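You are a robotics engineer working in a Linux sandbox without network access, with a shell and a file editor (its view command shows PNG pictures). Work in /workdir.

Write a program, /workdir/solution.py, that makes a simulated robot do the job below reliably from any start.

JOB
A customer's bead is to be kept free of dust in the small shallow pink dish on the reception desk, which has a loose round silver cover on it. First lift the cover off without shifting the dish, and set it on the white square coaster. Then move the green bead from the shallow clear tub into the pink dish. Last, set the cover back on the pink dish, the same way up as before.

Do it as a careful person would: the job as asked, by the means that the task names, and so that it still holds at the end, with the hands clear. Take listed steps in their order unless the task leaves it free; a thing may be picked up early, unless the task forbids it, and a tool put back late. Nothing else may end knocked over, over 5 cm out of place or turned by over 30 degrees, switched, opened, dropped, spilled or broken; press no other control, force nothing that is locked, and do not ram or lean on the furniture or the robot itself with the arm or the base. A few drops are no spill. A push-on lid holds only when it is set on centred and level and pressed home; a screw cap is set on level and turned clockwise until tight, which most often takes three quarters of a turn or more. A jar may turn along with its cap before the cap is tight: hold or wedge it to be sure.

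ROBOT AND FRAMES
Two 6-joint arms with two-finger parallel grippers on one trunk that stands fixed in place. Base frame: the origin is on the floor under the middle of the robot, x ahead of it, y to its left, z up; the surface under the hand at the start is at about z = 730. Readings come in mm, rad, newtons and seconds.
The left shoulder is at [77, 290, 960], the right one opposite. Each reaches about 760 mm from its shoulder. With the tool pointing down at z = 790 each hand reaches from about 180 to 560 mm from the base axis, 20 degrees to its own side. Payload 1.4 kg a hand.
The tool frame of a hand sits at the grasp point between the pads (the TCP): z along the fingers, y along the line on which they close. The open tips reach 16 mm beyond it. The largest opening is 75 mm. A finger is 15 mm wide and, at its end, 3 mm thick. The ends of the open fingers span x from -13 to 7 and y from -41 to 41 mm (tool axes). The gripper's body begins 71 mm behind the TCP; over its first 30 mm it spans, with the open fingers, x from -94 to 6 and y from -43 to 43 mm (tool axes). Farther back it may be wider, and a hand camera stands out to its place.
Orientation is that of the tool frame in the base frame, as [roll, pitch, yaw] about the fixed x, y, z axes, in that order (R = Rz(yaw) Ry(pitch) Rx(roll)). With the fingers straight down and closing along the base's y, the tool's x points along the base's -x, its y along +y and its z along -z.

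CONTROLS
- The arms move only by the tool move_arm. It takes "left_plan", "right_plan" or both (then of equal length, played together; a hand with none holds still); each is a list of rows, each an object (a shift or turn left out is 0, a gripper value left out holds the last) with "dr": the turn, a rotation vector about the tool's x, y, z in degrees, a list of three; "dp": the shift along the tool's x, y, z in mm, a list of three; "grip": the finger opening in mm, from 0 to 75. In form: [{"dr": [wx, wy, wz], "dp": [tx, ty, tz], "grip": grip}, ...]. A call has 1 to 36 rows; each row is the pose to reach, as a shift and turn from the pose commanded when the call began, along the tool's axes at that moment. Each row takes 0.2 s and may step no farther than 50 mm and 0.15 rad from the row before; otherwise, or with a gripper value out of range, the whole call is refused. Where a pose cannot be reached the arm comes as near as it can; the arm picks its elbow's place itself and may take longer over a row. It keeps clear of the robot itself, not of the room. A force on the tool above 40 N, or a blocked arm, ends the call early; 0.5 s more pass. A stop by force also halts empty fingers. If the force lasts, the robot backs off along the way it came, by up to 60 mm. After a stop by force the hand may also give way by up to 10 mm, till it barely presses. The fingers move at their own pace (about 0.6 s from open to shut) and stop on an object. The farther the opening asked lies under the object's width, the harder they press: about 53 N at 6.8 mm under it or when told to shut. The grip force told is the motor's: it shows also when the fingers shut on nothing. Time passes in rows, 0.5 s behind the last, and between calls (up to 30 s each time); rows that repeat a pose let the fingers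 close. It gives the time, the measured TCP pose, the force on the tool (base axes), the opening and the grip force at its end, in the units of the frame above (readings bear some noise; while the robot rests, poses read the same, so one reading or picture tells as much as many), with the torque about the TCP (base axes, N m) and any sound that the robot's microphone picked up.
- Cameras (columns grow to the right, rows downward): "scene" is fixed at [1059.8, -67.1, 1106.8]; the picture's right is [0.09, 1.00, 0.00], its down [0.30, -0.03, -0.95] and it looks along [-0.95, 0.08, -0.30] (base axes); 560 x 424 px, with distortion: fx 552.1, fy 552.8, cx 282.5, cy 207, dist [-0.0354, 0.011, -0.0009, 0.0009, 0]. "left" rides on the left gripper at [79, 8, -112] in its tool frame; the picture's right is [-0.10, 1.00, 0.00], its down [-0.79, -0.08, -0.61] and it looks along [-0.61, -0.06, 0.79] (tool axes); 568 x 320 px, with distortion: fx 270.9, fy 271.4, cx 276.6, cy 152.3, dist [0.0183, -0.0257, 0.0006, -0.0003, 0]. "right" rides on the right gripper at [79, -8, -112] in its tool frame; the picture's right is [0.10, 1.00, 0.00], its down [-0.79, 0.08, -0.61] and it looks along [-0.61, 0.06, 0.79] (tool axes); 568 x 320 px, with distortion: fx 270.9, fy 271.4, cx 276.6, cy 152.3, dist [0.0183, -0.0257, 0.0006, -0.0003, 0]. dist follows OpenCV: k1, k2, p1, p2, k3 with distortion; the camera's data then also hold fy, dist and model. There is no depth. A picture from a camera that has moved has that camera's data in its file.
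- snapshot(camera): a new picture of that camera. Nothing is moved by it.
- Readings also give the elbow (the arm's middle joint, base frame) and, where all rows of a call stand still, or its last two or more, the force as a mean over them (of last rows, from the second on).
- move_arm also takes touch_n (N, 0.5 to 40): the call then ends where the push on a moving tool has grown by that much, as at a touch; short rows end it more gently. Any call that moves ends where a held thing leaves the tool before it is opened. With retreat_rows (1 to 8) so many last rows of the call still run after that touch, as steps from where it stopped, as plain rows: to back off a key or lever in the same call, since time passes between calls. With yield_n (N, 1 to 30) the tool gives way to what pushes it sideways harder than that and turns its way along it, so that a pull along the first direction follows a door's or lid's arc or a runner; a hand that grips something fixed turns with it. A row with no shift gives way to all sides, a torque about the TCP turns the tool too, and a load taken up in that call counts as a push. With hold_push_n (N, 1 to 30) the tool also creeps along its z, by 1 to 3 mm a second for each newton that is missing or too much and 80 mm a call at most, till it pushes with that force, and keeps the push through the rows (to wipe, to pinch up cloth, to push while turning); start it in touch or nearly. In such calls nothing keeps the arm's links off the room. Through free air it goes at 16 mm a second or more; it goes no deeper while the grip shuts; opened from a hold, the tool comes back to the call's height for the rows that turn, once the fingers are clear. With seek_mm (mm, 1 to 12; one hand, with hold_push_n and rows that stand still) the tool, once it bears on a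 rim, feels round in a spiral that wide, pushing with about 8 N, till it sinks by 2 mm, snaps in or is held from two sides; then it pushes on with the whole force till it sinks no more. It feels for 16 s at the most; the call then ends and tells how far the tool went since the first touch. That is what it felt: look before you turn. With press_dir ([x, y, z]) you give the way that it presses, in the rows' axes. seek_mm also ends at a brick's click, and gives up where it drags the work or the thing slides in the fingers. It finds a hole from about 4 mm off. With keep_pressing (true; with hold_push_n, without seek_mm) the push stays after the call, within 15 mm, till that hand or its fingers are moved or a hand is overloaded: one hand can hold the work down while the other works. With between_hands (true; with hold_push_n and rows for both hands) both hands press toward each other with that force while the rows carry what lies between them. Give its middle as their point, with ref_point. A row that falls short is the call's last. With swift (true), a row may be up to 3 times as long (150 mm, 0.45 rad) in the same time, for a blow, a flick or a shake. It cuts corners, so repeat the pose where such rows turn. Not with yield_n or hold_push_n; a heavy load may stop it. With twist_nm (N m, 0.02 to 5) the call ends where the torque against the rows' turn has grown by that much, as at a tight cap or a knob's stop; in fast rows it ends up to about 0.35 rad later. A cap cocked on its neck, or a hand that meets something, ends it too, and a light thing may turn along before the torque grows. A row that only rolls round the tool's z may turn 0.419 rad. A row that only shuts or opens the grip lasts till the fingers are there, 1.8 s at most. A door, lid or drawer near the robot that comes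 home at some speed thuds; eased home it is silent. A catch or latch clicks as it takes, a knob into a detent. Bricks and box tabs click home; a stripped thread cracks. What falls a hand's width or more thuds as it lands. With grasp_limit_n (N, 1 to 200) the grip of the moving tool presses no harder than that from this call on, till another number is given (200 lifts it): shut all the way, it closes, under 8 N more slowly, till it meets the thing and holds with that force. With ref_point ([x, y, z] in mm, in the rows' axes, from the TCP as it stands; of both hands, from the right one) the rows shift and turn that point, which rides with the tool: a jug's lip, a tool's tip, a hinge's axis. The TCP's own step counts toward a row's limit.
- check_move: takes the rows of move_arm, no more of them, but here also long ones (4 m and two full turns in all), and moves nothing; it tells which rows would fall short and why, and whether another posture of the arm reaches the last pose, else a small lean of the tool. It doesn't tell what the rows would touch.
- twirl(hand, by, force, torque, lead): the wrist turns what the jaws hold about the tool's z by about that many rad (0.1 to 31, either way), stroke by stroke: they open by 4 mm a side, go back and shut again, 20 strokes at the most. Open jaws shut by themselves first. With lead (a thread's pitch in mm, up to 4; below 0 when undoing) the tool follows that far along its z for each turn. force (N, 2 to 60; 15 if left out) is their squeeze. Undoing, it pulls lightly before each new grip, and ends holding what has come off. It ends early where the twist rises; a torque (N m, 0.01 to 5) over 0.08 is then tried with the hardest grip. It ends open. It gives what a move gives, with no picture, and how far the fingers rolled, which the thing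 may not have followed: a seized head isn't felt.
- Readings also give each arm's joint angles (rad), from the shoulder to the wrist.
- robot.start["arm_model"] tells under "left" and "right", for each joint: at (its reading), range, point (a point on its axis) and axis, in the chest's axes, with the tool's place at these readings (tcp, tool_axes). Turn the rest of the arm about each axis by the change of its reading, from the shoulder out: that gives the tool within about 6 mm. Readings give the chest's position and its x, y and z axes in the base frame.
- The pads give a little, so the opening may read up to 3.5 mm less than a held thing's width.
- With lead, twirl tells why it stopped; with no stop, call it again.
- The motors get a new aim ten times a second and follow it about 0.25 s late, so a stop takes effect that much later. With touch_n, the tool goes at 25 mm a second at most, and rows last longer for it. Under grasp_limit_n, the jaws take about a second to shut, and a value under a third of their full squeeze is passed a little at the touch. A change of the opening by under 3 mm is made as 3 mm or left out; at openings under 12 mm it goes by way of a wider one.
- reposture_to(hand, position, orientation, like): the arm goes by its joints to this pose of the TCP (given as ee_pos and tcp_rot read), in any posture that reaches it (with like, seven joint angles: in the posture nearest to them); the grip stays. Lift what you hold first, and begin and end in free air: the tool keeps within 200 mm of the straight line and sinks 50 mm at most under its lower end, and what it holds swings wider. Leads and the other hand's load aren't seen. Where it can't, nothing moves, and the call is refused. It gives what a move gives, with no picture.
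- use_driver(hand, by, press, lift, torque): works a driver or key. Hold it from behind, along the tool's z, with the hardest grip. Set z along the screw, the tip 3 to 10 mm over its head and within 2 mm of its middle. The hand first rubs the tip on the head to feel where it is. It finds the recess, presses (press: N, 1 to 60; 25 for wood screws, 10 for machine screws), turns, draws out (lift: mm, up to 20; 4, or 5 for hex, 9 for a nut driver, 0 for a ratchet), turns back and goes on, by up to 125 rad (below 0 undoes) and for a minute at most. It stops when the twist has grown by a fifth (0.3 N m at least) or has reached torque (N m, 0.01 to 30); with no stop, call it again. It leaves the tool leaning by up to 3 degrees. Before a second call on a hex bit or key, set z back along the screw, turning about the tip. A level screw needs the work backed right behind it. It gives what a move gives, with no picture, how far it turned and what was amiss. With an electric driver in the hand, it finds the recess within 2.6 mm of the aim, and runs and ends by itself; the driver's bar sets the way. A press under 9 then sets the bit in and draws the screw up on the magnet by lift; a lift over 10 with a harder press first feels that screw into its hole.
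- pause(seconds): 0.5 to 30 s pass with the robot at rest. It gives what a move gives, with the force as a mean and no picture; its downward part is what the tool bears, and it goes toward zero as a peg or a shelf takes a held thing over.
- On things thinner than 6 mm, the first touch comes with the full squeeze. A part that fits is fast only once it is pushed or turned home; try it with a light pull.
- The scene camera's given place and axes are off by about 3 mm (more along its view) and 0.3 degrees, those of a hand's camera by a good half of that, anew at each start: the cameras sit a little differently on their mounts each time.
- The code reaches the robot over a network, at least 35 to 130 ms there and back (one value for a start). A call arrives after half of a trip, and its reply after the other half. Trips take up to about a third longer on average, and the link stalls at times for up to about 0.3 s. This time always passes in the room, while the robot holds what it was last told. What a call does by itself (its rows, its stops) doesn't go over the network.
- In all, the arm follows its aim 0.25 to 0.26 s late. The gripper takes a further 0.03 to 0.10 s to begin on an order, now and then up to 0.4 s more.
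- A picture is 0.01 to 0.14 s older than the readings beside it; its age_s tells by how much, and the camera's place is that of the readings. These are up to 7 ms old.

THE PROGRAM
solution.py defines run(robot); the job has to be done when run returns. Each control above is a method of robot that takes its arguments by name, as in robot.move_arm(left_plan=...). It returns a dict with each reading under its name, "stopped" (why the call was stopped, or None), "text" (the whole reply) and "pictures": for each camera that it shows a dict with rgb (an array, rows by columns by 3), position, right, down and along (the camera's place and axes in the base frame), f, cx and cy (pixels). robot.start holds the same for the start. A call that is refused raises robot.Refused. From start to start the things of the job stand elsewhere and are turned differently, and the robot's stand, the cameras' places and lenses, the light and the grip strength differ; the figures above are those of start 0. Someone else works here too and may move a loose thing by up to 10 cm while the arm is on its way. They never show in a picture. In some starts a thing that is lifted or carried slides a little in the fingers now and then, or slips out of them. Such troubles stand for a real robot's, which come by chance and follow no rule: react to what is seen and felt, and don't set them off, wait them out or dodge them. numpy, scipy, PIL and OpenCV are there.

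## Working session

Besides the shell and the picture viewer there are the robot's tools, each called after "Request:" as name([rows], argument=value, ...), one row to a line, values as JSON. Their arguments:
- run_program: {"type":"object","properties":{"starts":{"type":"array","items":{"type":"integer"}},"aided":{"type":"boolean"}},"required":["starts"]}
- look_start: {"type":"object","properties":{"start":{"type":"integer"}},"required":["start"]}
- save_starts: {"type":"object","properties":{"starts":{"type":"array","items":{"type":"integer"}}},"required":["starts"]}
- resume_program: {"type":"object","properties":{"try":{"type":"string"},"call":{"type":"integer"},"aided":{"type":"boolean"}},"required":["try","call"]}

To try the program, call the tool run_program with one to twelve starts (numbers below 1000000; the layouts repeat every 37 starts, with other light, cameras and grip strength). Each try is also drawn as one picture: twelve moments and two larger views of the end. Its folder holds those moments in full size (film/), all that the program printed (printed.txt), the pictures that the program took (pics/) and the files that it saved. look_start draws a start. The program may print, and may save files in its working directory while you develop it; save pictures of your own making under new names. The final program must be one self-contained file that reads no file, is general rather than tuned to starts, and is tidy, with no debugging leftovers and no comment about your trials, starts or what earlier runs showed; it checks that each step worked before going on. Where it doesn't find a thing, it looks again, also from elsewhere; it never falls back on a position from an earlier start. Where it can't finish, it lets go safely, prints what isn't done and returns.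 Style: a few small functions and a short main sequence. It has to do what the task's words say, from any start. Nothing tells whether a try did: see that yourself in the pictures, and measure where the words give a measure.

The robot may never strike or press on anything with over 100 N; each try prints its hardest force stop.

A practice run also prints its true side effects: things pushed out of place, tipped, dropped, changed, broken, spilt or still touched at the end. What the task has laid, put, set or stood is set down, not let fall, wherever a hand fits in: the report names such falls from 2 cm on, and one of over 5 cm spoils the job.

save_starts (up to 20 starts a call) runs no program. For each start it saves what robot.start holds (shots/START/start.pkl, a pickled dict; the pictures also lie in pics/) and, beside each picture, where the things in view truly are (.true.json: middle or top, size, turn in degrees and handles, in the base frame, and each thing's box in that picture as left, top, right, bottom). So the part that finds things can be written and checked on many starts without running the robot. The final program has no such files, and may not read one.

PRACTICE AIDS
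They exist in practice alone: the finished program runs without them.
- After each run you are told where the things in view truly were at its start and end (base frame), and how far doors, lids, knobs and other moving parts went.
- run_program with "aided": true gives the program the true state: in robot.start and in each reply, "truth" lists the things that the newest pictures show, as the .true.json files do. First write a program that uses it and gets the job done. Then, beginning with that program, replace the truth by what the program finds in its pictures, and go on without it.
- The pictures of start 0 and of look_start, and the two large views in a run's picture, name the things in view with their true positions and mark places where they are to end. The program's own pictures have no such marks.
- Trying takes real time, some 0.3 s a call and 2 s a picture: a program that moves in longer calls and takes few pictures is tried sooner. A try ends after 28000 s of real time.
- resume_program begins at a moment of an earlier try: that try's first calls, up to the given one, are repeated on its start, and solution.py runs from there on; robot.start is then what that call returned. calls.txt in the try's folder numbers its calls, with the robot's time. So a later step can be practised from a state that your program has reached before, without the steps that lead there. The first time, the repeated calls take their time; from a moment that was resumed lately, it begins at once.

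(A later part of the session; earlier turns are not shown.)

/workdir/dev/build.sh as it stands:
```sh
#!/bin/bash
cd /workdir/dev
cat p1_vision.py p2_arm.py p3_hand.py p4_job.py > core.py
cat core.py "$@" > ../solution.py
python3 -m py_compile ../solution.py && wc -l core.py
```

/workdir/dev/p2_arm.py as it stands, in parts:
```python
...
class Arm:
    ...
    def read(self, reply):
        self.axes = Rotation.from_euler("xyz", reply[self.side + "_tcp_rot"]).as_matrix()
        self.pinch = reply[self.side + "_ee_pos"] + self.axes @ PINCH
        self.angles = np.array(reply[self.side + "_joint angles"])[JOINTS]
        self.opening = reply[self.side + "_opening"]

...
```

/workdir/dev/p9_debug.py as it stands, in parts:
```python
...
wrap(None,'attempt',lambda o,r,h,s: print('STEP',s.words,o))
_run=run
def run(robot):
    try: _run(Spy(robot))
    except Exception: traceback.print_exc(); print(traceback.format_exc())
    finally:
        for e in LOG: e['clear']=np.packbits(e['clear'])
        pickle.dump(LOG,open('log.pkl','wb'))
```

View /workdir/dev/z.png

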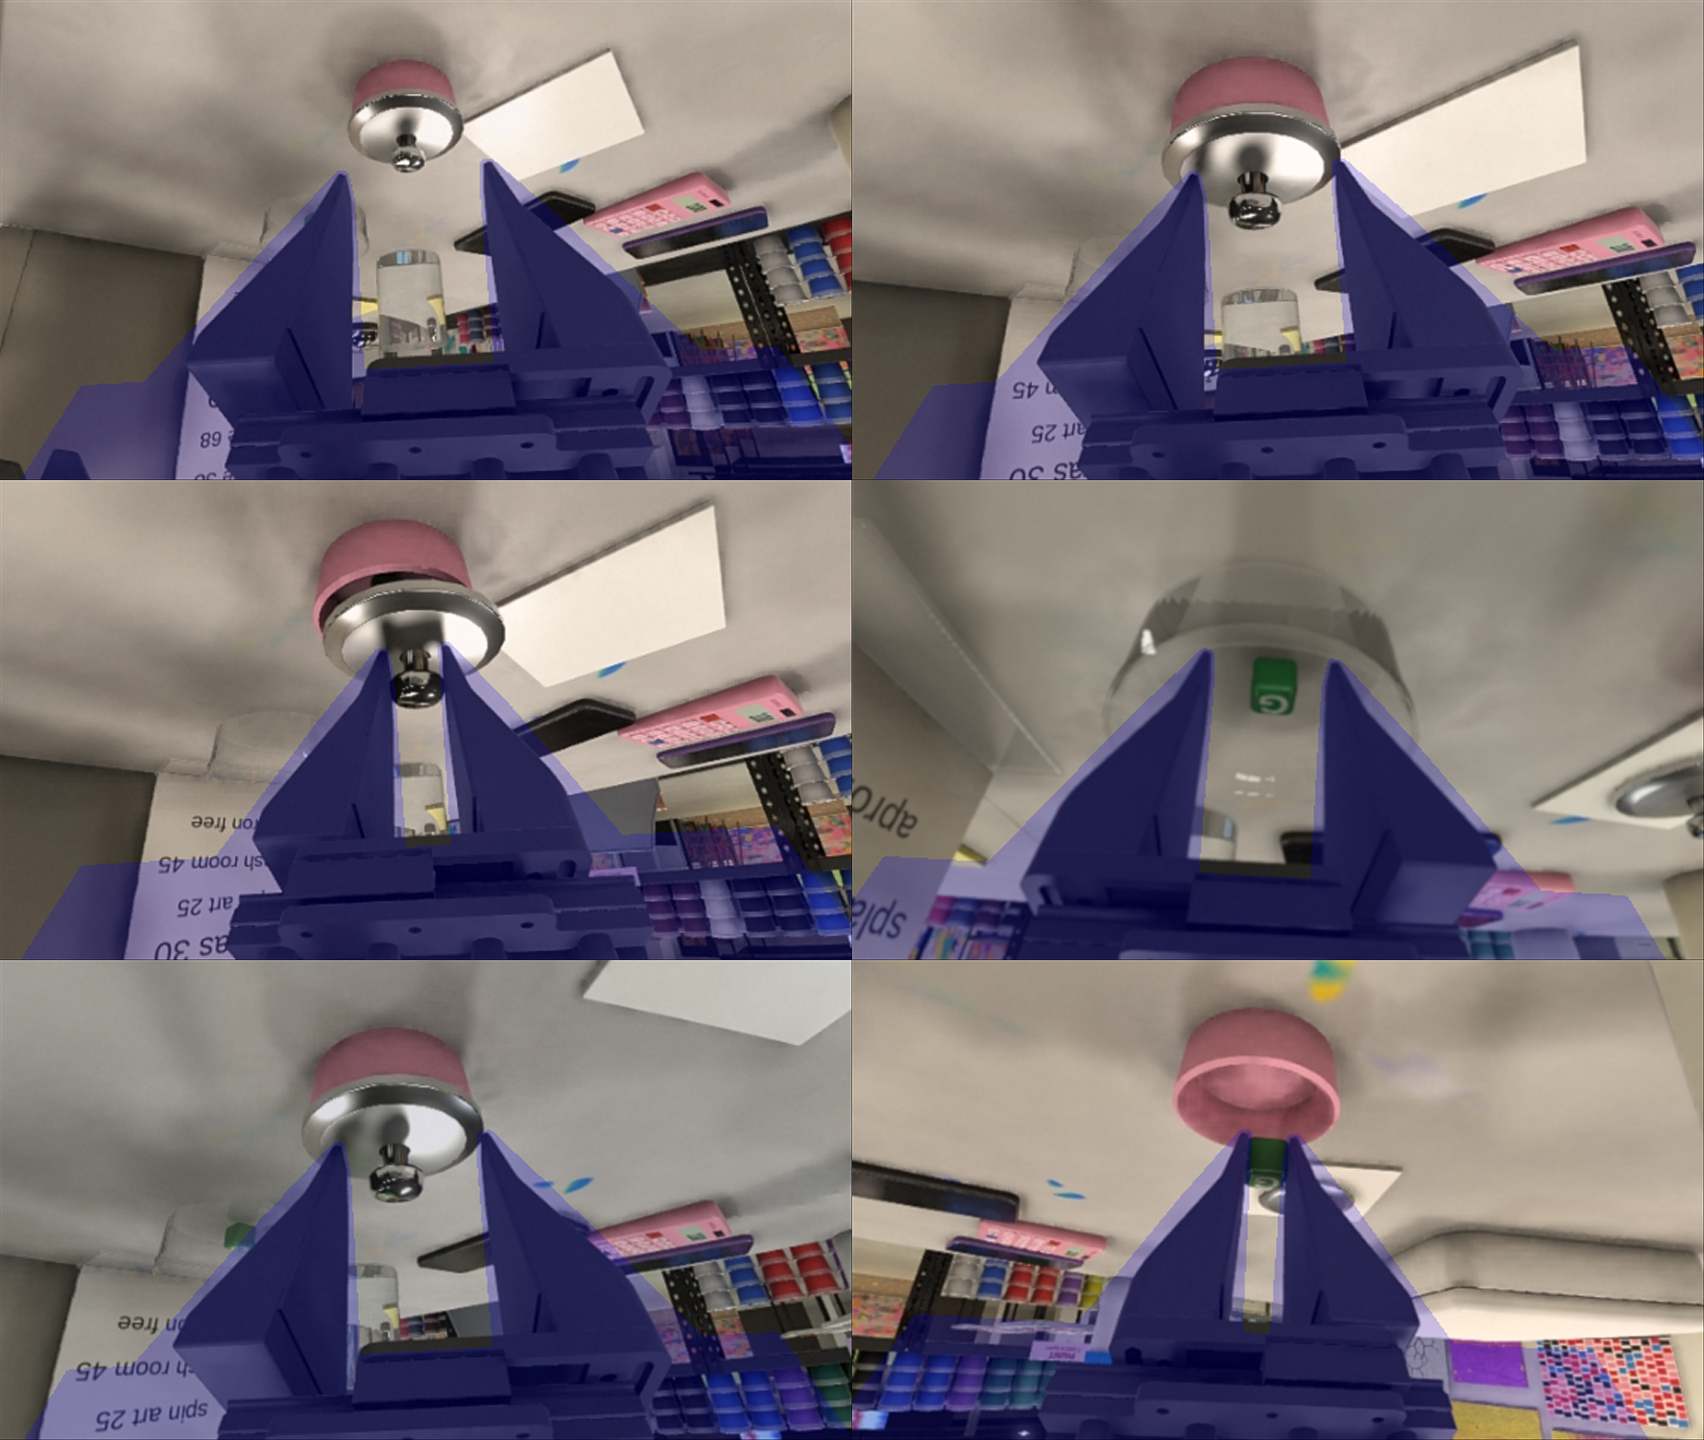

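```bash
cd /workdir/dev; python3 - <<'E'
import pickle,glob,numpy as np
from scipy.spatial.transform import Rotation
np.set_printoptions(precision=2,suppress=True,linewidth=200)
for s in (9,27):
    d=pickle.load(open(f'../shots/{s}/start.pkl','rb'))
    L=pickle.load(open(f'../runs/006_start{s}/log.pkl','rb'))
    for side in('left',):
        A=Rotation.from_euler('xyz',d[side+'_tcp_rot']).as_matrix(); p=d['pictures'][side]
        print('start',(np.array(p['position'])-d[side+'_ee_pos'])@A-[-2,0,10],57.3*np.array(p['along'])@A, d[side+'_tcp_rot'], list(p['along']))
        for l in L:
            if l['cam']==side: print(l['tag'],(np.array(l['pic']['position'])-l['pinch'])@l['axes'],57.3*np.array(l['pic']['along'])@l['axes'])
P=[]
for s in range(40):
    d=pickle.load(open(f'../shots/{s}/start.pkl','rb'))
    for side in('left','right'):
        A=Rotation.from_euler('xyz',d[side+'_tcp_rot']).as_matrix(); p=d['pictures'][side]
        P.append((np.array(p['position'])-d[side+'_ee_pos'])@A)
P=np.array(P); print(P[::2].mean(0),P[1::2].mean(0),P[::2].std(0),P[1::2].std(0))
E
```

```text
start [  81.42    7.22 -123.9 ] [-34.87  -3.42  45.34] [-3.136, 0.002, 3.136] [np.float64(0.6097), np.float64(-0.0675), np.float64(-0.7897)]
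park [  80.99    7.54 -124.11] [-34.91  -3.45  45.31]
c1_far [  80.17    7.09 -123.78] [-34.95  -3.37  45.29]
c1_hover [  80.51    7.23 -123.82] [-34.92  -3.45  45.3 ]
c1_at [  80.22    7.48 -124.05] [-34.93  -3.42  45.29]
c1_lift [  80.42    7.32 -123.89] [-34.93  -3.38  45.3 ]
p1_far [  80.95    7.32 -124.09] [-34.93  -3.44  45.29]
p1_hover [  80.55    7.59 -124.22] [-34.89  -3.38  45.33]
p1_down [  80.7     7.42 -123.97] [-34.94  -3.46  45.28]
p1_after [  80.58    7.76 -124.05] [-34.93  -3.52  45.29]
mid [  81.94    7.39 -124.3 ] [-34.92  -3.48  45.3 ]
c2_far [  80.51    7.21 -123.72] [-34.92  -3.34  45.31]
c2_hover [  80.36    7.46 -124.3 ] [-34.9   -3.44  45.32]
c2_at [  80.47    7.72 -124.14] [-34.87  -3.46  45.34]
c2_lift [  80.46    7.46 -124.12] [-34.9   -3.34  45.32]
p2_far [  80.45    7.45 -124.18] [-34.9   -3.47  45.31]
p2_hover [  80.58    7.58 -124.07] [-34.94  -3.47  45.28]
p2_down [  80.23    7.41 -124.05] [-34.88  -3.45  45.33]
p2_after [  80.54    7.52 -124.14] [-34.92  -3.48  45.3 ]
start [  81.13    8.21 -123.49] [-34.92  -3.43  45.3 ] [-3.131, 0.0, 3.138] [np.float64(0.6092), np.float64(-0.0705), np.float64(-0.7899)]
park [  80.9     7.99 -123.35] [-34.93  -3.36  45.3 ]
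c1_far [  80.49    7.77 -123.34] [-34.91  -3.45  45.3 ]
c1_hover [  80.71    8.1  -123.48] [-34.88  -3.41  45.33]
c1_at [  80.61    7.74 -123.1 ] [-34.91  -3.37  45.31]
c1_lift [  80.82    7.87 -123.51] [-34.97  -3.42  45.26]
p1_far [  80.37    7.98 -123.49] [-34.92  -3.47  45.29]
p1_hover [  80.52    7.89 -123.25] [-34.95  -3.42  45.28]
p1_down [  80.2     8.1  -123.37] [-34.92  -3.42  45.3 ]
p1_after [  80.57    7.59 -123.38] [-34.96  -3.45  45.27]
mid [  82.22    8.62 -123.61] [-34.81  -3.46  45.39]
c2_far [  80.27    7.81 -123.47] [-34.91  -3.34  45.31]
c2_hover [  80.49    7.91 -123.63] [-34.86  -3.47  45.34]
c2_at [  80.54    7.93 -123.17] [-34.95  -3.5   45.27]
c2_lift [  80.88    8.07 -123.61] [-34.93  -3.46  45.3 ]
p2_far [  80.69    8.02 -123.26] [-34.93  -3.4   45.29]
p2_hover [  80.44    7.88 -123.56] [-34.88  -3.37  45.33]
p2_down [  80.56    7.68 -123.49] [-34.91  -3.39  45.31]
p2_after [  80.49    7.8  -123.53] [-34.89  -3.42  45.32]
[  78.98    7.72 -113.71] [  78.94   -7.7  -113.03] [0.3  0.33 0.23] [0.71 0.74 0.21]
```

Request:
run_program(starts=[0,27], aided=true)

```text
start 0: the program ran to its end; ended at 205 s after 126 calls; force stops 0; side effects: none; picture: runs/007_start0/film.png
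truly, at the start (base frame, mm): plug middle [450.0, -10.0, 766.0], turned -90.0 degrees; blank coaster middle [391.0, 181.0, 732.0], turned 66.0 degrees; letter bead middle [490.0, -180.0, 742.0], turned -90.0 degrees; resin mould middle [450.0, -10.0, 741.0], turned -90.0 degrees; lidded tub middle [494.0, -184.0, 749.0], turned -90.0 degrees; price stand middle [520.0, -323.0, 880.0], turned -178.0 degrees; lid middle [659.0, -234.0, 993.0], turned -90.0 degrees; water bottle middle [659.0, -234.0, 864.0], turned -90.0 degrees; drink flask lid middle [712.0, 207.0, 878.0], turned -90.0 degrees; mobile phone middle [686.0, -83.0, 734.0], turned 10.0 degrees; craft case lid middle [498.0, 469.0, 791.0], turned to -0.0 degrees (shut 0.0, open 115.0)
truly, at the end (base frame, mm): plug middle [450.0, -10.0, 766.0], turned -90.0 degrees; blank coaster middle [391.0, 181.0, 732.0], turned 66.0 degrees; resin mould middle [450.0, -10.0, 741.0], turned -90.0 degrees; price stand middle [520.0, -323.0, 880.0], turned -178.0 degrees; lidded tub middle [494.0, -184.0, 749.0], turned -90.0 degrees; craft case lid middle [498.0, 469.0, 791.0], turned to -0.0 degrees (shut 0.0, open 115.0); craft case middle [498.0, 469.0, 755.0], turned -58.0 degrees; lid middle [659.0, -234.0, 993.0], turned -90.0 degrees; water bottle middle [659.0, -234.0, 864.0], turned -90.0 degrees; drink flask lid middle [712.0, 207.0, 878.0], turned -90.0 degrees
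truly, parts that move: craft case lid turns from 0 (shut) to 115 (open) degrees: -0 at the start, -0 to -0 on the way, -0 at the end
15. 734. -55.   0.]
  #96 snapshot right
    dish: [449.3  -9.5 730.5] spin [ 0.   0.  -1.8] lean [-0.7  1.3] m1.00 s1.00  err [-0.7  0.5  0.5]
    holds_bead True
STEP moving the bead into the dish True
  #98 snapshot scene
    cover: [403.8 176.4 734.7] spin [ 1.2  2.7 15. ] lean [0.  0.1] m0.68 s0.80  err [10.8 -4.6  0.7]
  #99 snapshot scene
    dish: [451.  -10.3 729.8] spin [-0.   0.  -3.5] lean [-0.  0.] m1.00 s1.00  err [ 1.  -0.3 -0.2]
  plan left pitch 18
  #101 snapshot left
    dish: [450.3 -11.1 730.9] spin [-0.   0.  -4.2] lean [0.8 0.8] m1.00 s1.00  err [ 0.3 -1.1  0.9]
    holds_bead True
    cover: none (r24)
    covers False
  #103 snapshot left
    cover: [394.3 181.3 732.2] spin [ 0.3 -0.6  2. ] lean [0.6 1. ] m0.76 s0.96  err [ 1.3  0.3 -1.8]
  plan left pitch 18
  #105 settle miss [-0.1 -0.8  0.8]
  #106 snapshot left
    cover: [395.5 182.5 731.6] spin [ 0.2 -0.5  0.7] lean [0.5 1. ] m0.79 s0.96 handle-pinch [  1.    0.4 -32.6] err [ 2.5  1.5 -2.4]
  #107 settle miss [ 0.1 -0.3  0.6]
  #108 snapshot left
    cover: [395.3 182.1 731.4] spin [ 0.  -0.3 -1.8] lean [0.4 1. ] m0.77 s0.75 handle-pinch [-0.3 -0.6  0.6] err [ 2.3  1.1 -2.6]
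  #109 grip 0 -> 19.8 [395.  182.9 752.7]
  #110 rise [393.5 183.5 797. ] 19.8
  #111 settle miss [-0.4 -0.9 -0.5]
  #111 settle miss [-0.3 -0.8 -2.5]
      truth cover [393. 181. 734. -71.   0.] -> [450.  -9. 778. -90.   1.]
  #112 snapshot left
    cover: [451.1  -9.3 778.3] spin [  0.4   0.2 -21.9] lean [0.9 0.8] m0.83 s0.68 handle-pinch [-0.2 -0.1  1.3] err [ 1.1 -0.3  0.3]
    dish: [451.2  -9.7 731.7] spin [-0.   0.   0.1] lean [0.8 0.8] m1.00 s0.54  err [1.2 0.3 1.7]
  #117 settle miss [-0.3  0.4 -1.6]
      truth cover [450.  -9. 778. -90.   1.] -> [450. -10. 758. -90.   1.]
  #118 snapshot left
    cover: [452.6  -9.7 759.4] spin [  0.9   0.3 -37.2] lean [0.8 0.8] m0.81 s0.68 handle-pinch [-0.1 -0.1  1.2] err [2.6 0.3 1.4]
    dish: [451.8  -9.2 732.7] spin [0. 0. 2.] lean [0.9 0.8] m1.00 s0.41  err [1.8 0.8 2.7]
  #121 grip 32 -> 31.9 [452.2  -9.5 773. ]
  #122 rise [452.8  -9.1 791.7] 31.9
      truth cover [450. -10. 758. -90.   1.] -> [450. -10. 752. -90.   0.]
  #125 snapshot left
    cover: [452.4  -9.4 752.1] spin [-0.1 -0.1 -5. ] lean [0.9 0.9] m0.80 s0.90  err [2.4 0.6 0.1]
    dish: [451.1  -8.7 732.1] spin [0.  0.  2.7] lean [0.8 0.7] m1.00 s0.34  err [1.1 1.3 2.1]
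    covers True
STEP setting the cover back on the dish True
Done: the bead lies in the dish and the cover is back on it.

start 27: the program ran to its end; ended at 199 s after 118 calls; force stops 0; side effects: none; picture: runs/007_start27/film.png
truly, at the start (base frame, mm): plug middle [450.0, -60.0, 766.0], turned -90.0 degrees; blank coaster middle [552.0, -16.0, 732.0], turned 171.0 degrees; letter bead middle [490.0, -230.0, 742.0], turned -90.0 degrees; resin mould middle [450.0, -60.0, 741.0], turned -90.0 degrees; lidded tub middle [494.0, -234.0, 749.0], turned -90.0 degrees; price stand middle [520.0, -373.0, 880.0], turned -178.0 degrees; lid middle [659.0, -284.0, 993.0], turned -90.0 degrees; craft case lid middle [498.0, 419.0, 791.0], turned to -0.0 degrees (shut 0.0, open 115.0); block frame middle [350.0, -537.0, 1120.0], turned -98.0 degrees; drink flask lid middle [712.0, 157.0, 878.0], turned -90.0 degrees; water bottle middle [659.0, -284.0, 864.0], turned -90.0 degrees; craft case middle [498.0, 419.0, 755.0], turned -58.0 degrees; drink flask middle [712.0, 157.0, 793.0], turned -90.0 degrees
truly, at the end (base frame, mm): plug middle [451.0, -61.0, 766.0], turned -89.0 degrees; blank coaster middle [552.0, -16.0, 732.0], turned 171.0 degrees; letter bead middle [445.0, -65.0, 742.0], turned -59.0 degrees; resin mould middle [450.0, -61.0, 741.0], turned -91.0 degrees; price stand middle [520.0, -373.0, 880.0], turned -178.0 degrees; lidded tub middle [494.0, -234.0, 749.0], turned -90.0 degrees; craft case lid middle [498.0, 419.0, 791.0], turned to -0.0 degrees (shut 0.0, open 115.0); craft case middle [498.0, 419.0, 755.0], turned -58.0 degrees; block frame middle [350.0, -537.0, 1120.0], turned -98.0 degrees; lid middle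 [659.0, -284.0, 993.0], turned -90.0 degrees; water bottle middle [659.0, -284.0, 864.0], turned -90.0 degrees; drink flask lid middle [712.0, 157.0, 878.0], turned -90.0 degrees
truly, parts that move: craft case lid turns from 0 (shut) to 115 (open) degrees: -0 at the start, -0 to -0 on the way, -0 at the end
.00  err [-1.   9.3  4. ]
    holds_bead True
    cover: none (r24)
    covers False
  #85 snapshot right
    cover: [552.2 -12.5 736.8] spin [ 0.7 -1.9 23.9] lean [ 2.  -1.6] m0.69 s0.97  err [0.2 4.5 2.8]
  plan right pitch 27
  #87 settle miss [-1.3 -0.5 -2.3]
  #88 snapshot right
    cover: [553.5  -9.  738.3] spin [ 0.2 -0.9 22.3] lean [ 1.6 -1. ] m0.63 s0.90 handle-pinch [  0.7   4.1 -31.8] err [1.5 8.  4.3]
  #89 settle miss [0.2 0.4 0.4]
  #90 snapshot right
    cover: [553.5  -9.4 738.7] spin [ 0.  -0.8 20.3] lean [ 1.7 -1.2] m0.65 s0.90 handle-pinch [  0.7   1.1 -30.5] err [1.5 7.6 4.7]
  #95 settle miss [-0.2 -0.4 -0.8]
  #96 snapshot right
    cover: [553.6  -9.4 739.6] spin [-0.2 -1.  19. ] lean [ 1.7 -1.3] m0.56 s0.74 handle-pinch [-0.5  0.   0.5] err [1.6 7.6 5.6]
  #97 grip 0 -> 19.7 [556.2  -7.1 764.1]
  #98 rise [554.2  -9.  796.9] 19.7
  #99 settle miss [-0.7 -0.1 -3. ]
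  #101 settle miss [-0.3 -0.   2.8]
      truth cover [552. -17. 734. -92.   0.] -> [449. -60. 771. -90.   1.]
  #102 snapshot right
    cover: [449.  -51.8 775.5] spin [ 0.3  0.  25.8] lean [ 1.9 -1.1] m0.61 s0.74 handle-pinch [-3.5 -2.2 -2.1] err [-0.   8.2  4.5]
    dish: [449.9 -53.2 736.1] spin [-0.   0.   3.2] lean [ 1.6 -1.2] m1.00 s0.39  err [-0.1  7.8  6.1]
  #107 settle miss [-2.1 -1.9 -1.6]
      truth cover [449. -60. 771. -90.   1.] -> [451. -58. 758. -90.   1.]
  #108 snapshot right
    cover: [452.8 -51.1 763.4] spin [ 0.7 -0.5 24.9] lean [ 1.8 -1.1] m0.62 s0.74 handle-pinch [-3.4 -2.2 -2.2] err [1.8 6.9 5.4]
    dish: [451.1 -54.3 736.5] spin [-0.  -0.   4.9] lean [ 1.7 -1.3] m1.00 s0.50  err [1.1 6.7 6.5]
  #109 settle miss [ 0.2 -0.4 -0.6]
      truth cover [451. -58. 758. -90.   1.] -> [449. -60. 757. -89.   1.]
  #110 snapshot right
    cover: [451.3 -54.3 762.7] spin [ 0.3  0.1 24.5] lean [ 1.8 -1.2] m0.65 s0.74 handle-pinch [-3.5 -2.1 -2.1] err [2.3 5.7 5.7]
    dish: [451.5 -55.6 736.6] spin [-0.  -0.   6.1] lean [ 1.8 -1.3] m1.00 s0.46  err [1.5 5.4 6.6]
  #113 grip 32 -> 31.6 [455.7 -53.1 780.8]
  #114 rise [456.6 -53.6 802.9] 31.6
      truth cover [449. -60. 757. -89.   1.] -> [451. -61. 752. -89.   0.]
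  #117 snapshot right
    cover: [451.4 -51.4 755.1] spin [ 0.2 -0.5  6.5] lean [ 1.7 -1. ] m0.62 s0.93  err [0.4 9.6 3.1]
    dish: [448.9 -52.6 736.4] spin [-0.  -0.   5.8] lean [ 1.9 -1.2] m1.00 s0.34  err [-1.1  8.4  6.4]
    covers True
STEP setting the cover back on the dish True
Done: the bead lies in the dish and the cover is back on it.
```

```bash
cd /workdir; cat runs/007_start27/printed.txt | cut -c1-190 | head -120
```

```text
mount left [-1.1 -0.5 -1.6]
mount right [-0.5 -1.   4.3]
  #3 snapshot scene
    cover: [450.1 -61.8 753.4] spin [ 0.4 -1.2  6.3] lean [-0.   0.1] m0.84 s0.78  err [ 0.1 -1.8  1.4]
  #4 snapshot scene
    coaster: [552.7 -18.  730.8] spin [ 0.  0. 81.] lean [0.1 0.2] m1.00 s1.00  err [ 0.7 -2.   0.8]
  plan right pitch 27
  #6 snapshot right
    coaster: [551.9  -7.  733.6] spin [ 0.  -0.  82.7] lean [ 1.8 -1.5] m1.00 s1.00  err [-0.1  9.   3.6]
    cover: none (r24)
    covers False
  #8 snapshot right
    cover: [450.6 -49.8 754. ] spin [-0.1 -0.4 15.8] lean [ 1.7 -1.4] m0.64 s0.91  err [ 0.6 10.2  2. ]
  plan right pitch 27
  #13 settle miss [-0.1 -0.3 -0.3]
  #14 snapshot right
    cover: [451.1 -52.4 757.1] spin [ 0.  -0.4 17.3] lean [ 1.9 -1.4] m0.66 s0.89 handle-pinch [  0.1  -2.7 -18.9] err [1.1 7.6 5.1]
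  #17 settle miss [ 1.1  0.7 -1.1]
  #18 snapshot right
    cover: [452.3 -54.2 756.9] spin [ 0.1 -0.4 12.7] lean [ 1.9 -1.4] m0.68 s0.90 handle-pinch [  1.9  -0.8 -23.3] err [2.3 5.8 4.9]
  #19 settle miss [-0.  -0.6  1.3]
  #20 snapshot right
    cover: [451.6 -53.9 756.2] spin [-0.2 -0.5 17.7] lean [ 1.8 -1.5] m0.61 s0.74 handle-pinch [-1.4  0.1  1. ] err [1.6 6.1 4.2]
  #21 settle miss [ 0.2 -0.4  1.4]
  #22 snapshot right
    cover: [451.6 -53.6 756.3] spin [-0.1 -0.8 16.1] lean [ 1.9 -1.5] m0.64 s0.73 handle-pinch [-0.6 -0.2  1.6] err [1.6 6.4 4.3]
  #23 grip 0 -> 19.7 [450.3 -53.7 776. ]
  #24 rise [449.8 -54.5 796.5] 19.7
  #25 settle miss [0.7 1.2 2.1]
  #26 settle miss [ 1.5 -0.5  0.9]
      truth cover [450. -60. 752. -90.   0.] -> [548. -14. 753. -92.   1.]
  #27 snapshot right
    cover: [549.4  -6.6 758.8] spin [-0.   0.4 12.7] lean [ 1.8 -1.5] m0.59 s0.70 handle-pinch [-0.2  0.   2.5] err [1.4 7.4 5.8]
    coaster: [553.6  -9.3 735.8] spin [-0.  -0.  82.5] lean [ 1.6 -1.8] m1.00 s0.56  err [1.6 6.7 5.8]
  #28 settle miss [-0.2  1.3 -0.3]
      truth cover [548. -14. 753. -92.   1.] -> [552. -15. 756. -92.   1.]
  #29 snapshot right
    cover: [554.2 -10.6 762. ] spin [-0.2  0.2 14.5] lean [ 1.9 -1.5] m0.61 s0.69 handle-pinch [-0.2  0.1  2.5] err [2.2 4.4 6. ]
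    coaster: [554.6 -11.3 736.2] spin [-0.  -0.  82.4] lean [ 1.5 -1.7] m1.00 s0.52  err [2.6 4.7 6.2]
  #30 settle miss [ 0.2 -0.4 -0.5]
      truth cover [552. -15. 756. -92.   1.] -> [552. -17. 739. -92.   1.]
  #31 snapshot right
    cover: [555.1 -11.1 744. ] spin [-0.1  0.2 14.5] lean [ 1.9 -1.5] m0.64 s0.69 handle-pinch [0.  0.2 2.3] err [3.1 5.9 5. ]
    coaster: [554.3 -11.  735.8] spin [-0.  -0.  82.4] lean [ 1.6 -1.7] m1.00 s0.67  err [2.3 5.  5.8]
  #34 grip 32 -> 31.8 [553.7 -11.7 758.3]
  #35 rise [554.8 -11.4 788.6] 31.8
      truth cover [552. -17. 739. -92.   1.] -> [552. -17. 734. -92.   0.]
  #38 snapshot right
    cover: [550.3 -10.2 738.9] spin [ 1.2 -1.4  7.2] lean [ 2.1 -1.8] m0.72 s0.97  err [-1.7  6.8  4.9]
    coaster: [553.   -7.2 735.3] spin [-0.  -0.  82.7] lean [ 1.7 -1.4] m1.00 s1.00  err [1.  8.8 5.3]
    covers True
STEP setting the cover on the coaster True
  #40 snapshot scene
    bead: [ 482.7 -235.6  734.2] spin [-0.   0.  -1.7] lean [-0.  0.] m1.00 s1.00  err [-7.3 -5.6  0.2]
  #41 snapshot scene
    dish: [452.7 -61.5 731.6] spin [-0.   0.  -9.5] lean [-0.   0.3] m1.00 s1.00  err [ 2.7 -1.5  1.6]
  plan right pitch 18
  #43 snapshot right
    dish: [449.3 -51.1 733.8] spin [ 0.   0.  -1.6] lean [ 1.9 -1.3] m1.00 s1.00  err [-0.7  8.9  3.8]
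    dish: [449.3 -51.1 733.9] spin [ 0.   0.  -1.8] lean [ 1.9 -1.3] m1.00 s1.00  err [-0.7  8.9  3.9]
    holds_bead False
  #45 snapshot right
    bead: [ 493.2 -227.6  736.6] spin [0. 0. 5.] lean [ 1.4 -1.7] m1.00 s1.00  err [3.2 2.4 2.6]
  plan right pitch 18
  #46 grip 36 -> 35.0 [ 434.2 -243.8  830.7]
  #48 settle miss [-0.7 -0.3 -0.4]
  #49 snapshot right
    bead: [ 493.1 -227.4  735.8] spin [0.  0.  3.8] lean [ 1.3 -1.9] m0.94 s1.00 handle-pinch [ -1.3  -0.1 -42.8] err [3.1 2.6 1.8]
  #51 settle miss [-0.1  0.   0.5]
  #52 snapshot right
    bead: [ 494.1 -227.   734.7] spin [0.  0.  3.7] lean [ 1.6 -1.9] m0.88 s1.00 handle-pinch [ 0.5  0.5 -0.5] err [4.1 3.  0.7]
  #53 grip 0 -> 15.4 [ 492.9 -227.8  745.5]
  #54 rise [ 492.7 -227.9  788.9] 15.4
  #55 settle miss [-0.6  0.7  0.4]
  #55 settle miss [-0.7  0.8 -1.6]
      truth bead [ 490. -230.  734.  -90.    0.] -> [448. -63. 778. -59.   1.]
  #56 snapshot right
    bead: [451.1 -52.  778.9] spin [ 0.1  0.4 32.4] lean [ 1.9 -1.2] m0.59 s0.41 handle-pinch [1.5 1.5 0.2] err [ 3.1 11.   0.9]
    dish: [449.9 -52.1 734.6] spin [-0.   0.  24.2] lean [ 1.7 -1.1] m1.00 s0.85  err [-0.1  7.9  4.6]
  #61 settle miss [ 0.6 -0.2  1.5]
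      truth bead [448. -63. 778. -59.   1.] -> [445. -61. 739. -59.   0.]
  #62 snapshot right
    bead: none (r8)
    dish: [450.7 -54.3 735.2] spin [-0.   0.  25.1] lean [ 1.9 -1.3] m1.00 s0.74  err [0.7 5.7 5.2]
  #67 settle miss [-0.2 -0.1 -0.1]
      truth bead [445. -61. 739. -59.   0.] -> [447. -63. 742. -58.   0.]
  #68 snapshot right
    bead: [452.6 -54.1 742.6] spin [ 0.2 -0.1 34.4] lean [ 1.9 -1.2] m0.56 s0.40 handle-pinch [ 2.6  1.8 -0.2] err [5.6 8.9 0.6]
    dish: [450.5 -54.5 734.3] spin [-0.   0.  24.9] lean [ 1.9 -1.2] m1.00 s0.75  err [0.5 5.5 4.3]
  #70 settle miss [-0.4  0.   0.3]
      truth bead [447. -63. 742. -58.   0.] -> [446. -64. 741. -58.   0.]
  #71 snapshot right
    bead: [451.7 -54.3 741.5] spin [ 0.3  0.3 35.3] lean [ 1.9 -1.2] m0.56 s0.40 handle-pinch [ 2.7  2.  -0.7] err [5.7 9.7 0.5]
    dish: [450.7 -54.3 734.5] spin [-0.   0.  24.8] lean [ 1.9 -1.2] m1.00 s0.74  err [0.7 5.7 4.5]
  #74 grip 27 -> 27.4 [447.3 -57.  748.7]
  #75 rise [447.1 -57.6 787. ] 27.4
      truth bead [446. -64. 741. -58.   0.] -> [445. -65. 734. -59.   0.]
  #78 snapshot right
    dish: [449.8 -52.2 734.8] spin [-0.   0.  22.2] lean [ 1.9 -1.1] m1.00 s1.00  err [-0.2  8.8  4.8]
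    holds_bead True
STEP moving the bead into the dish True
  #80 snapshot scene
    cover: [549.9 -18.8 734.9] spin [ 0.1 -0.7 -6.6] lean [-0.   0.1] m0.76 s0.79  err [-2.1 -1.8  0.9]
  #81 snapshot scene
    dish: [454.4 -61.7 731.7] spin [-0.   0.  -6.4] lean [-0.   0.3] m1.00 s1.00  err [ 4.4 -0.7  1.7]
  plan right pitch 27
  #83 snapshot right
    dish: [449.  -51.7 734. ] spin [-0.   0.   3.1] lean [ 1.8 -1.2] m1.00 s1.00  err [-1.   9.3  4. ]
    holds_bead True
    cover: none (r24)
    covers False
  #85 snapshot right
    cover: [552.2 -12.5 736.8] spin [ 0.7 -1.9 23.9] lean [ 2.  -1.6] m0.69 s0.97  err [0.2 4.5 2.8]
  plan right pitch 27
  #87 settle miss [-1.3 -0.5 -2.3]
  #88 snapshot right
    cover: [553.5  -9.  738.3] spin [ 0.2 -0.9 22.3] lean [ 1.6 -1. ] m0.63 s0.90 handle-pinch [  0.7   4.1 -31.8] err [1.5 8.  4.3]
  #89 settle miss [0.2 0.4 0.4]
  #90 snapshot right
    cover: [553.5  -9.4 738.7] spin [ 0.  -0.8 20.3] lean [ 1.7 -1.2] m0.65 s0.90 handle-pinch [  0.7   1.1 -30.5] err [1.5 7.6 4.7]
```

View /workdir/runs/007_start27/film.png

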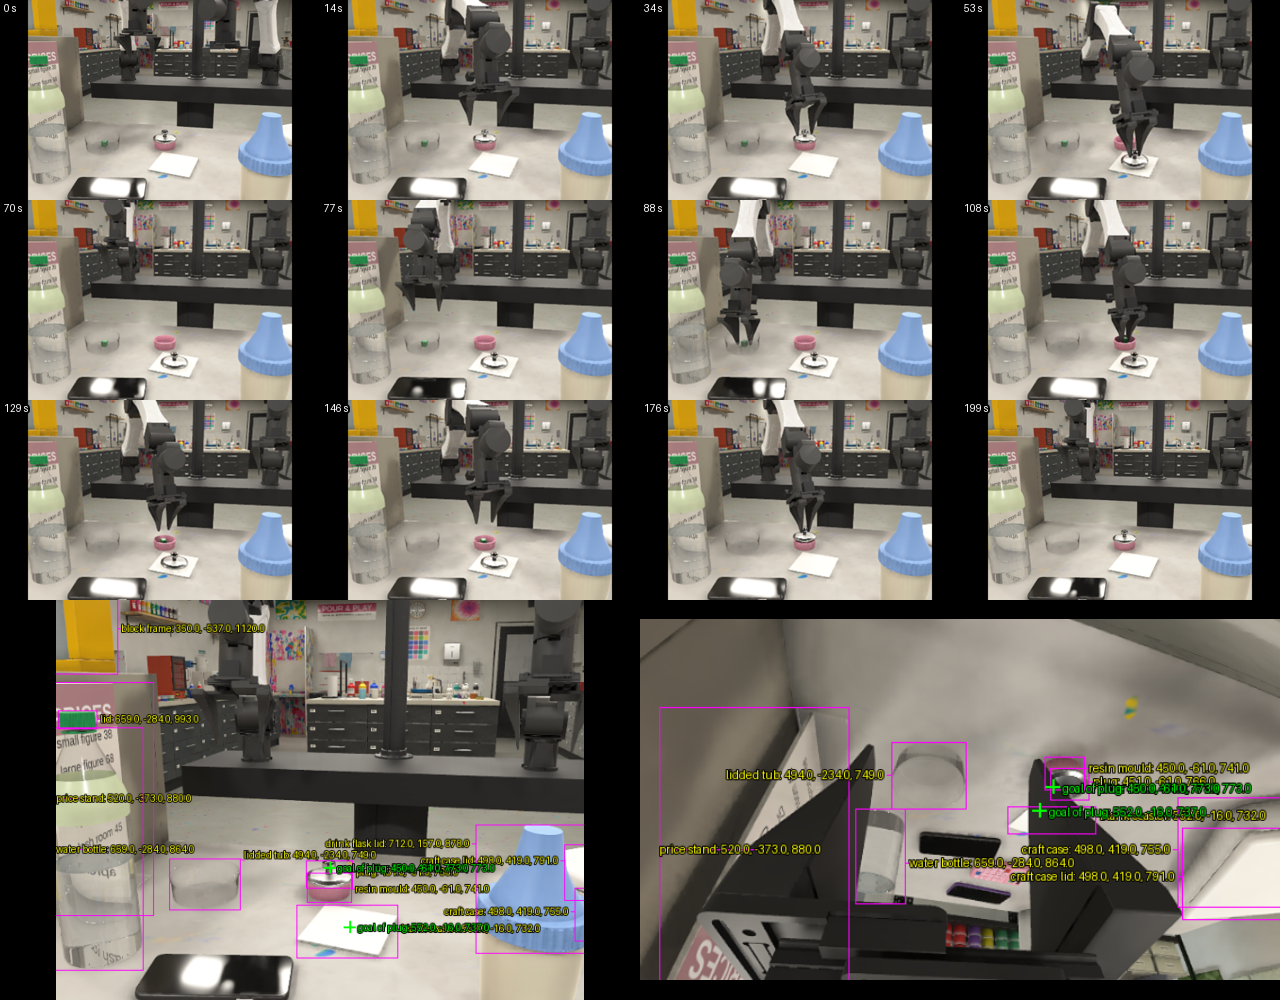

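```bash
cd /workdir/dev; python3 - <<'E'
s=open('p9_debug.py').read()
s=s.replace("LOG=[];","DBG=open('debug.txt','w')\ndef dprint(*a): print(*a,file=DBG,flush=True)\nLOG=[];")
head,tail=s.split("LOG=[];",1)
tail=tail.replace('print(','dprint(').replace("traceback.dprint_exc()","pass").replace("pass; dprint(traceback.format_exc())","print(traceback.format_exc())")
s=head+"LOG=[];"+tail
s=s.replace("_run=run","_print=print\ndef print(*a,**k):\n    _print(*a,**k)\n    if 'file' not in k: _print('>>>',*a,file=DBG,flush=True)\n_run=run")
open('p9_debug.py','w').write(s)
E
tail -32 p9_debug.py; ./build.sh p9_debug.py
```

```text
    if owner: setattr(owner,name,g)
    else: globals()[name]=g
_init=View.__init__
def init(s,picture,*a,**k):
    _init(s,picture,*a,**k); s.entry=dict(n=STATE['n'],pic=picture,args=a,truth=dict(TRUTH),fits=[],clear=s.clear); LOG.append(s.entry)
View.__init__=init
def show_locate(f,view,guesses,radius,**k):
    if not guesses: return
    n=guesses[0].shape.name; g=guesses[0]
    view.entry['fits'].append(dict(name=n,guess=g.vector(),count=len(guesses),radius=radius,fit=None if f is None else f.vector(),match=f and f.match,clear=np.packbits(view.clear)))
    if f is None: dprint(f'    {n}: none (r{radius})'); return
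    dprint(f'    {n}: {f.foot} spin {f.spin/DEG} lean {f.lean/DEG} m{f.match:.2f} s{f.shown:.2f}', 'handle-pinch %s'%(f.handle-view.pivot) if f.shape.grasp[0] and np.linalg.norm(f.handle-view.pivot)<70 else '', 'err %s'%(f.foot-TRUTH[n][:3]) if n in TRUTH else '')
wrap(None,'locate',show_locate)
wrap(None,'holds_bead',lambda o,*a: dprint('    holds_bead',o))
wrap(None,'covers',lambda o,*a: dprint('    covers',o))
wrap(None,'plan_grasp',lambda o,*a: dprint('  plan',o[0].side,'pitch %.0f'%(np.arccos(-o[1][2,2])/DEG)))
wrap(Arm,'settle',lambda o,a,p,A,t: dprint(f"  #{STATE['n']} settle miss",p-a.pinch))
wrap(Arm,'grip',lambda o,a,w,**k: dprint(f"  #{STATE['n']} grip {w:.0f} ->",a.opening,a.pinch) if w<40 else None)
wrap(Hand,'rise',lambda o,a,*k: dprint(f"  #{STATE['n']} rise",a.pinch,a.opening))
wrap(Hand,'mount_error',lambda o,a,v: dprint('mount',a.side,o))
wrap(None,'attempt',lambda o,r,h,s: dprint('STEP',s.words,o))
_print=print
def print(*a,**k):
    _print(*a,**k)
    if 'file' not in k: _print('>>>',*a,file=DBG,flush=True)
_run=run
def run(robot):
    try: _run(Spy(robot))
    except Exception: traceback.print_exc(); dprint(traceback.format_exc())
    finally:
        for e in LOG: e['clear']=np.packbits(e['clear'])
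        pickle.dump(LOG,open('log.pkl','wb'))
739 core.py
```

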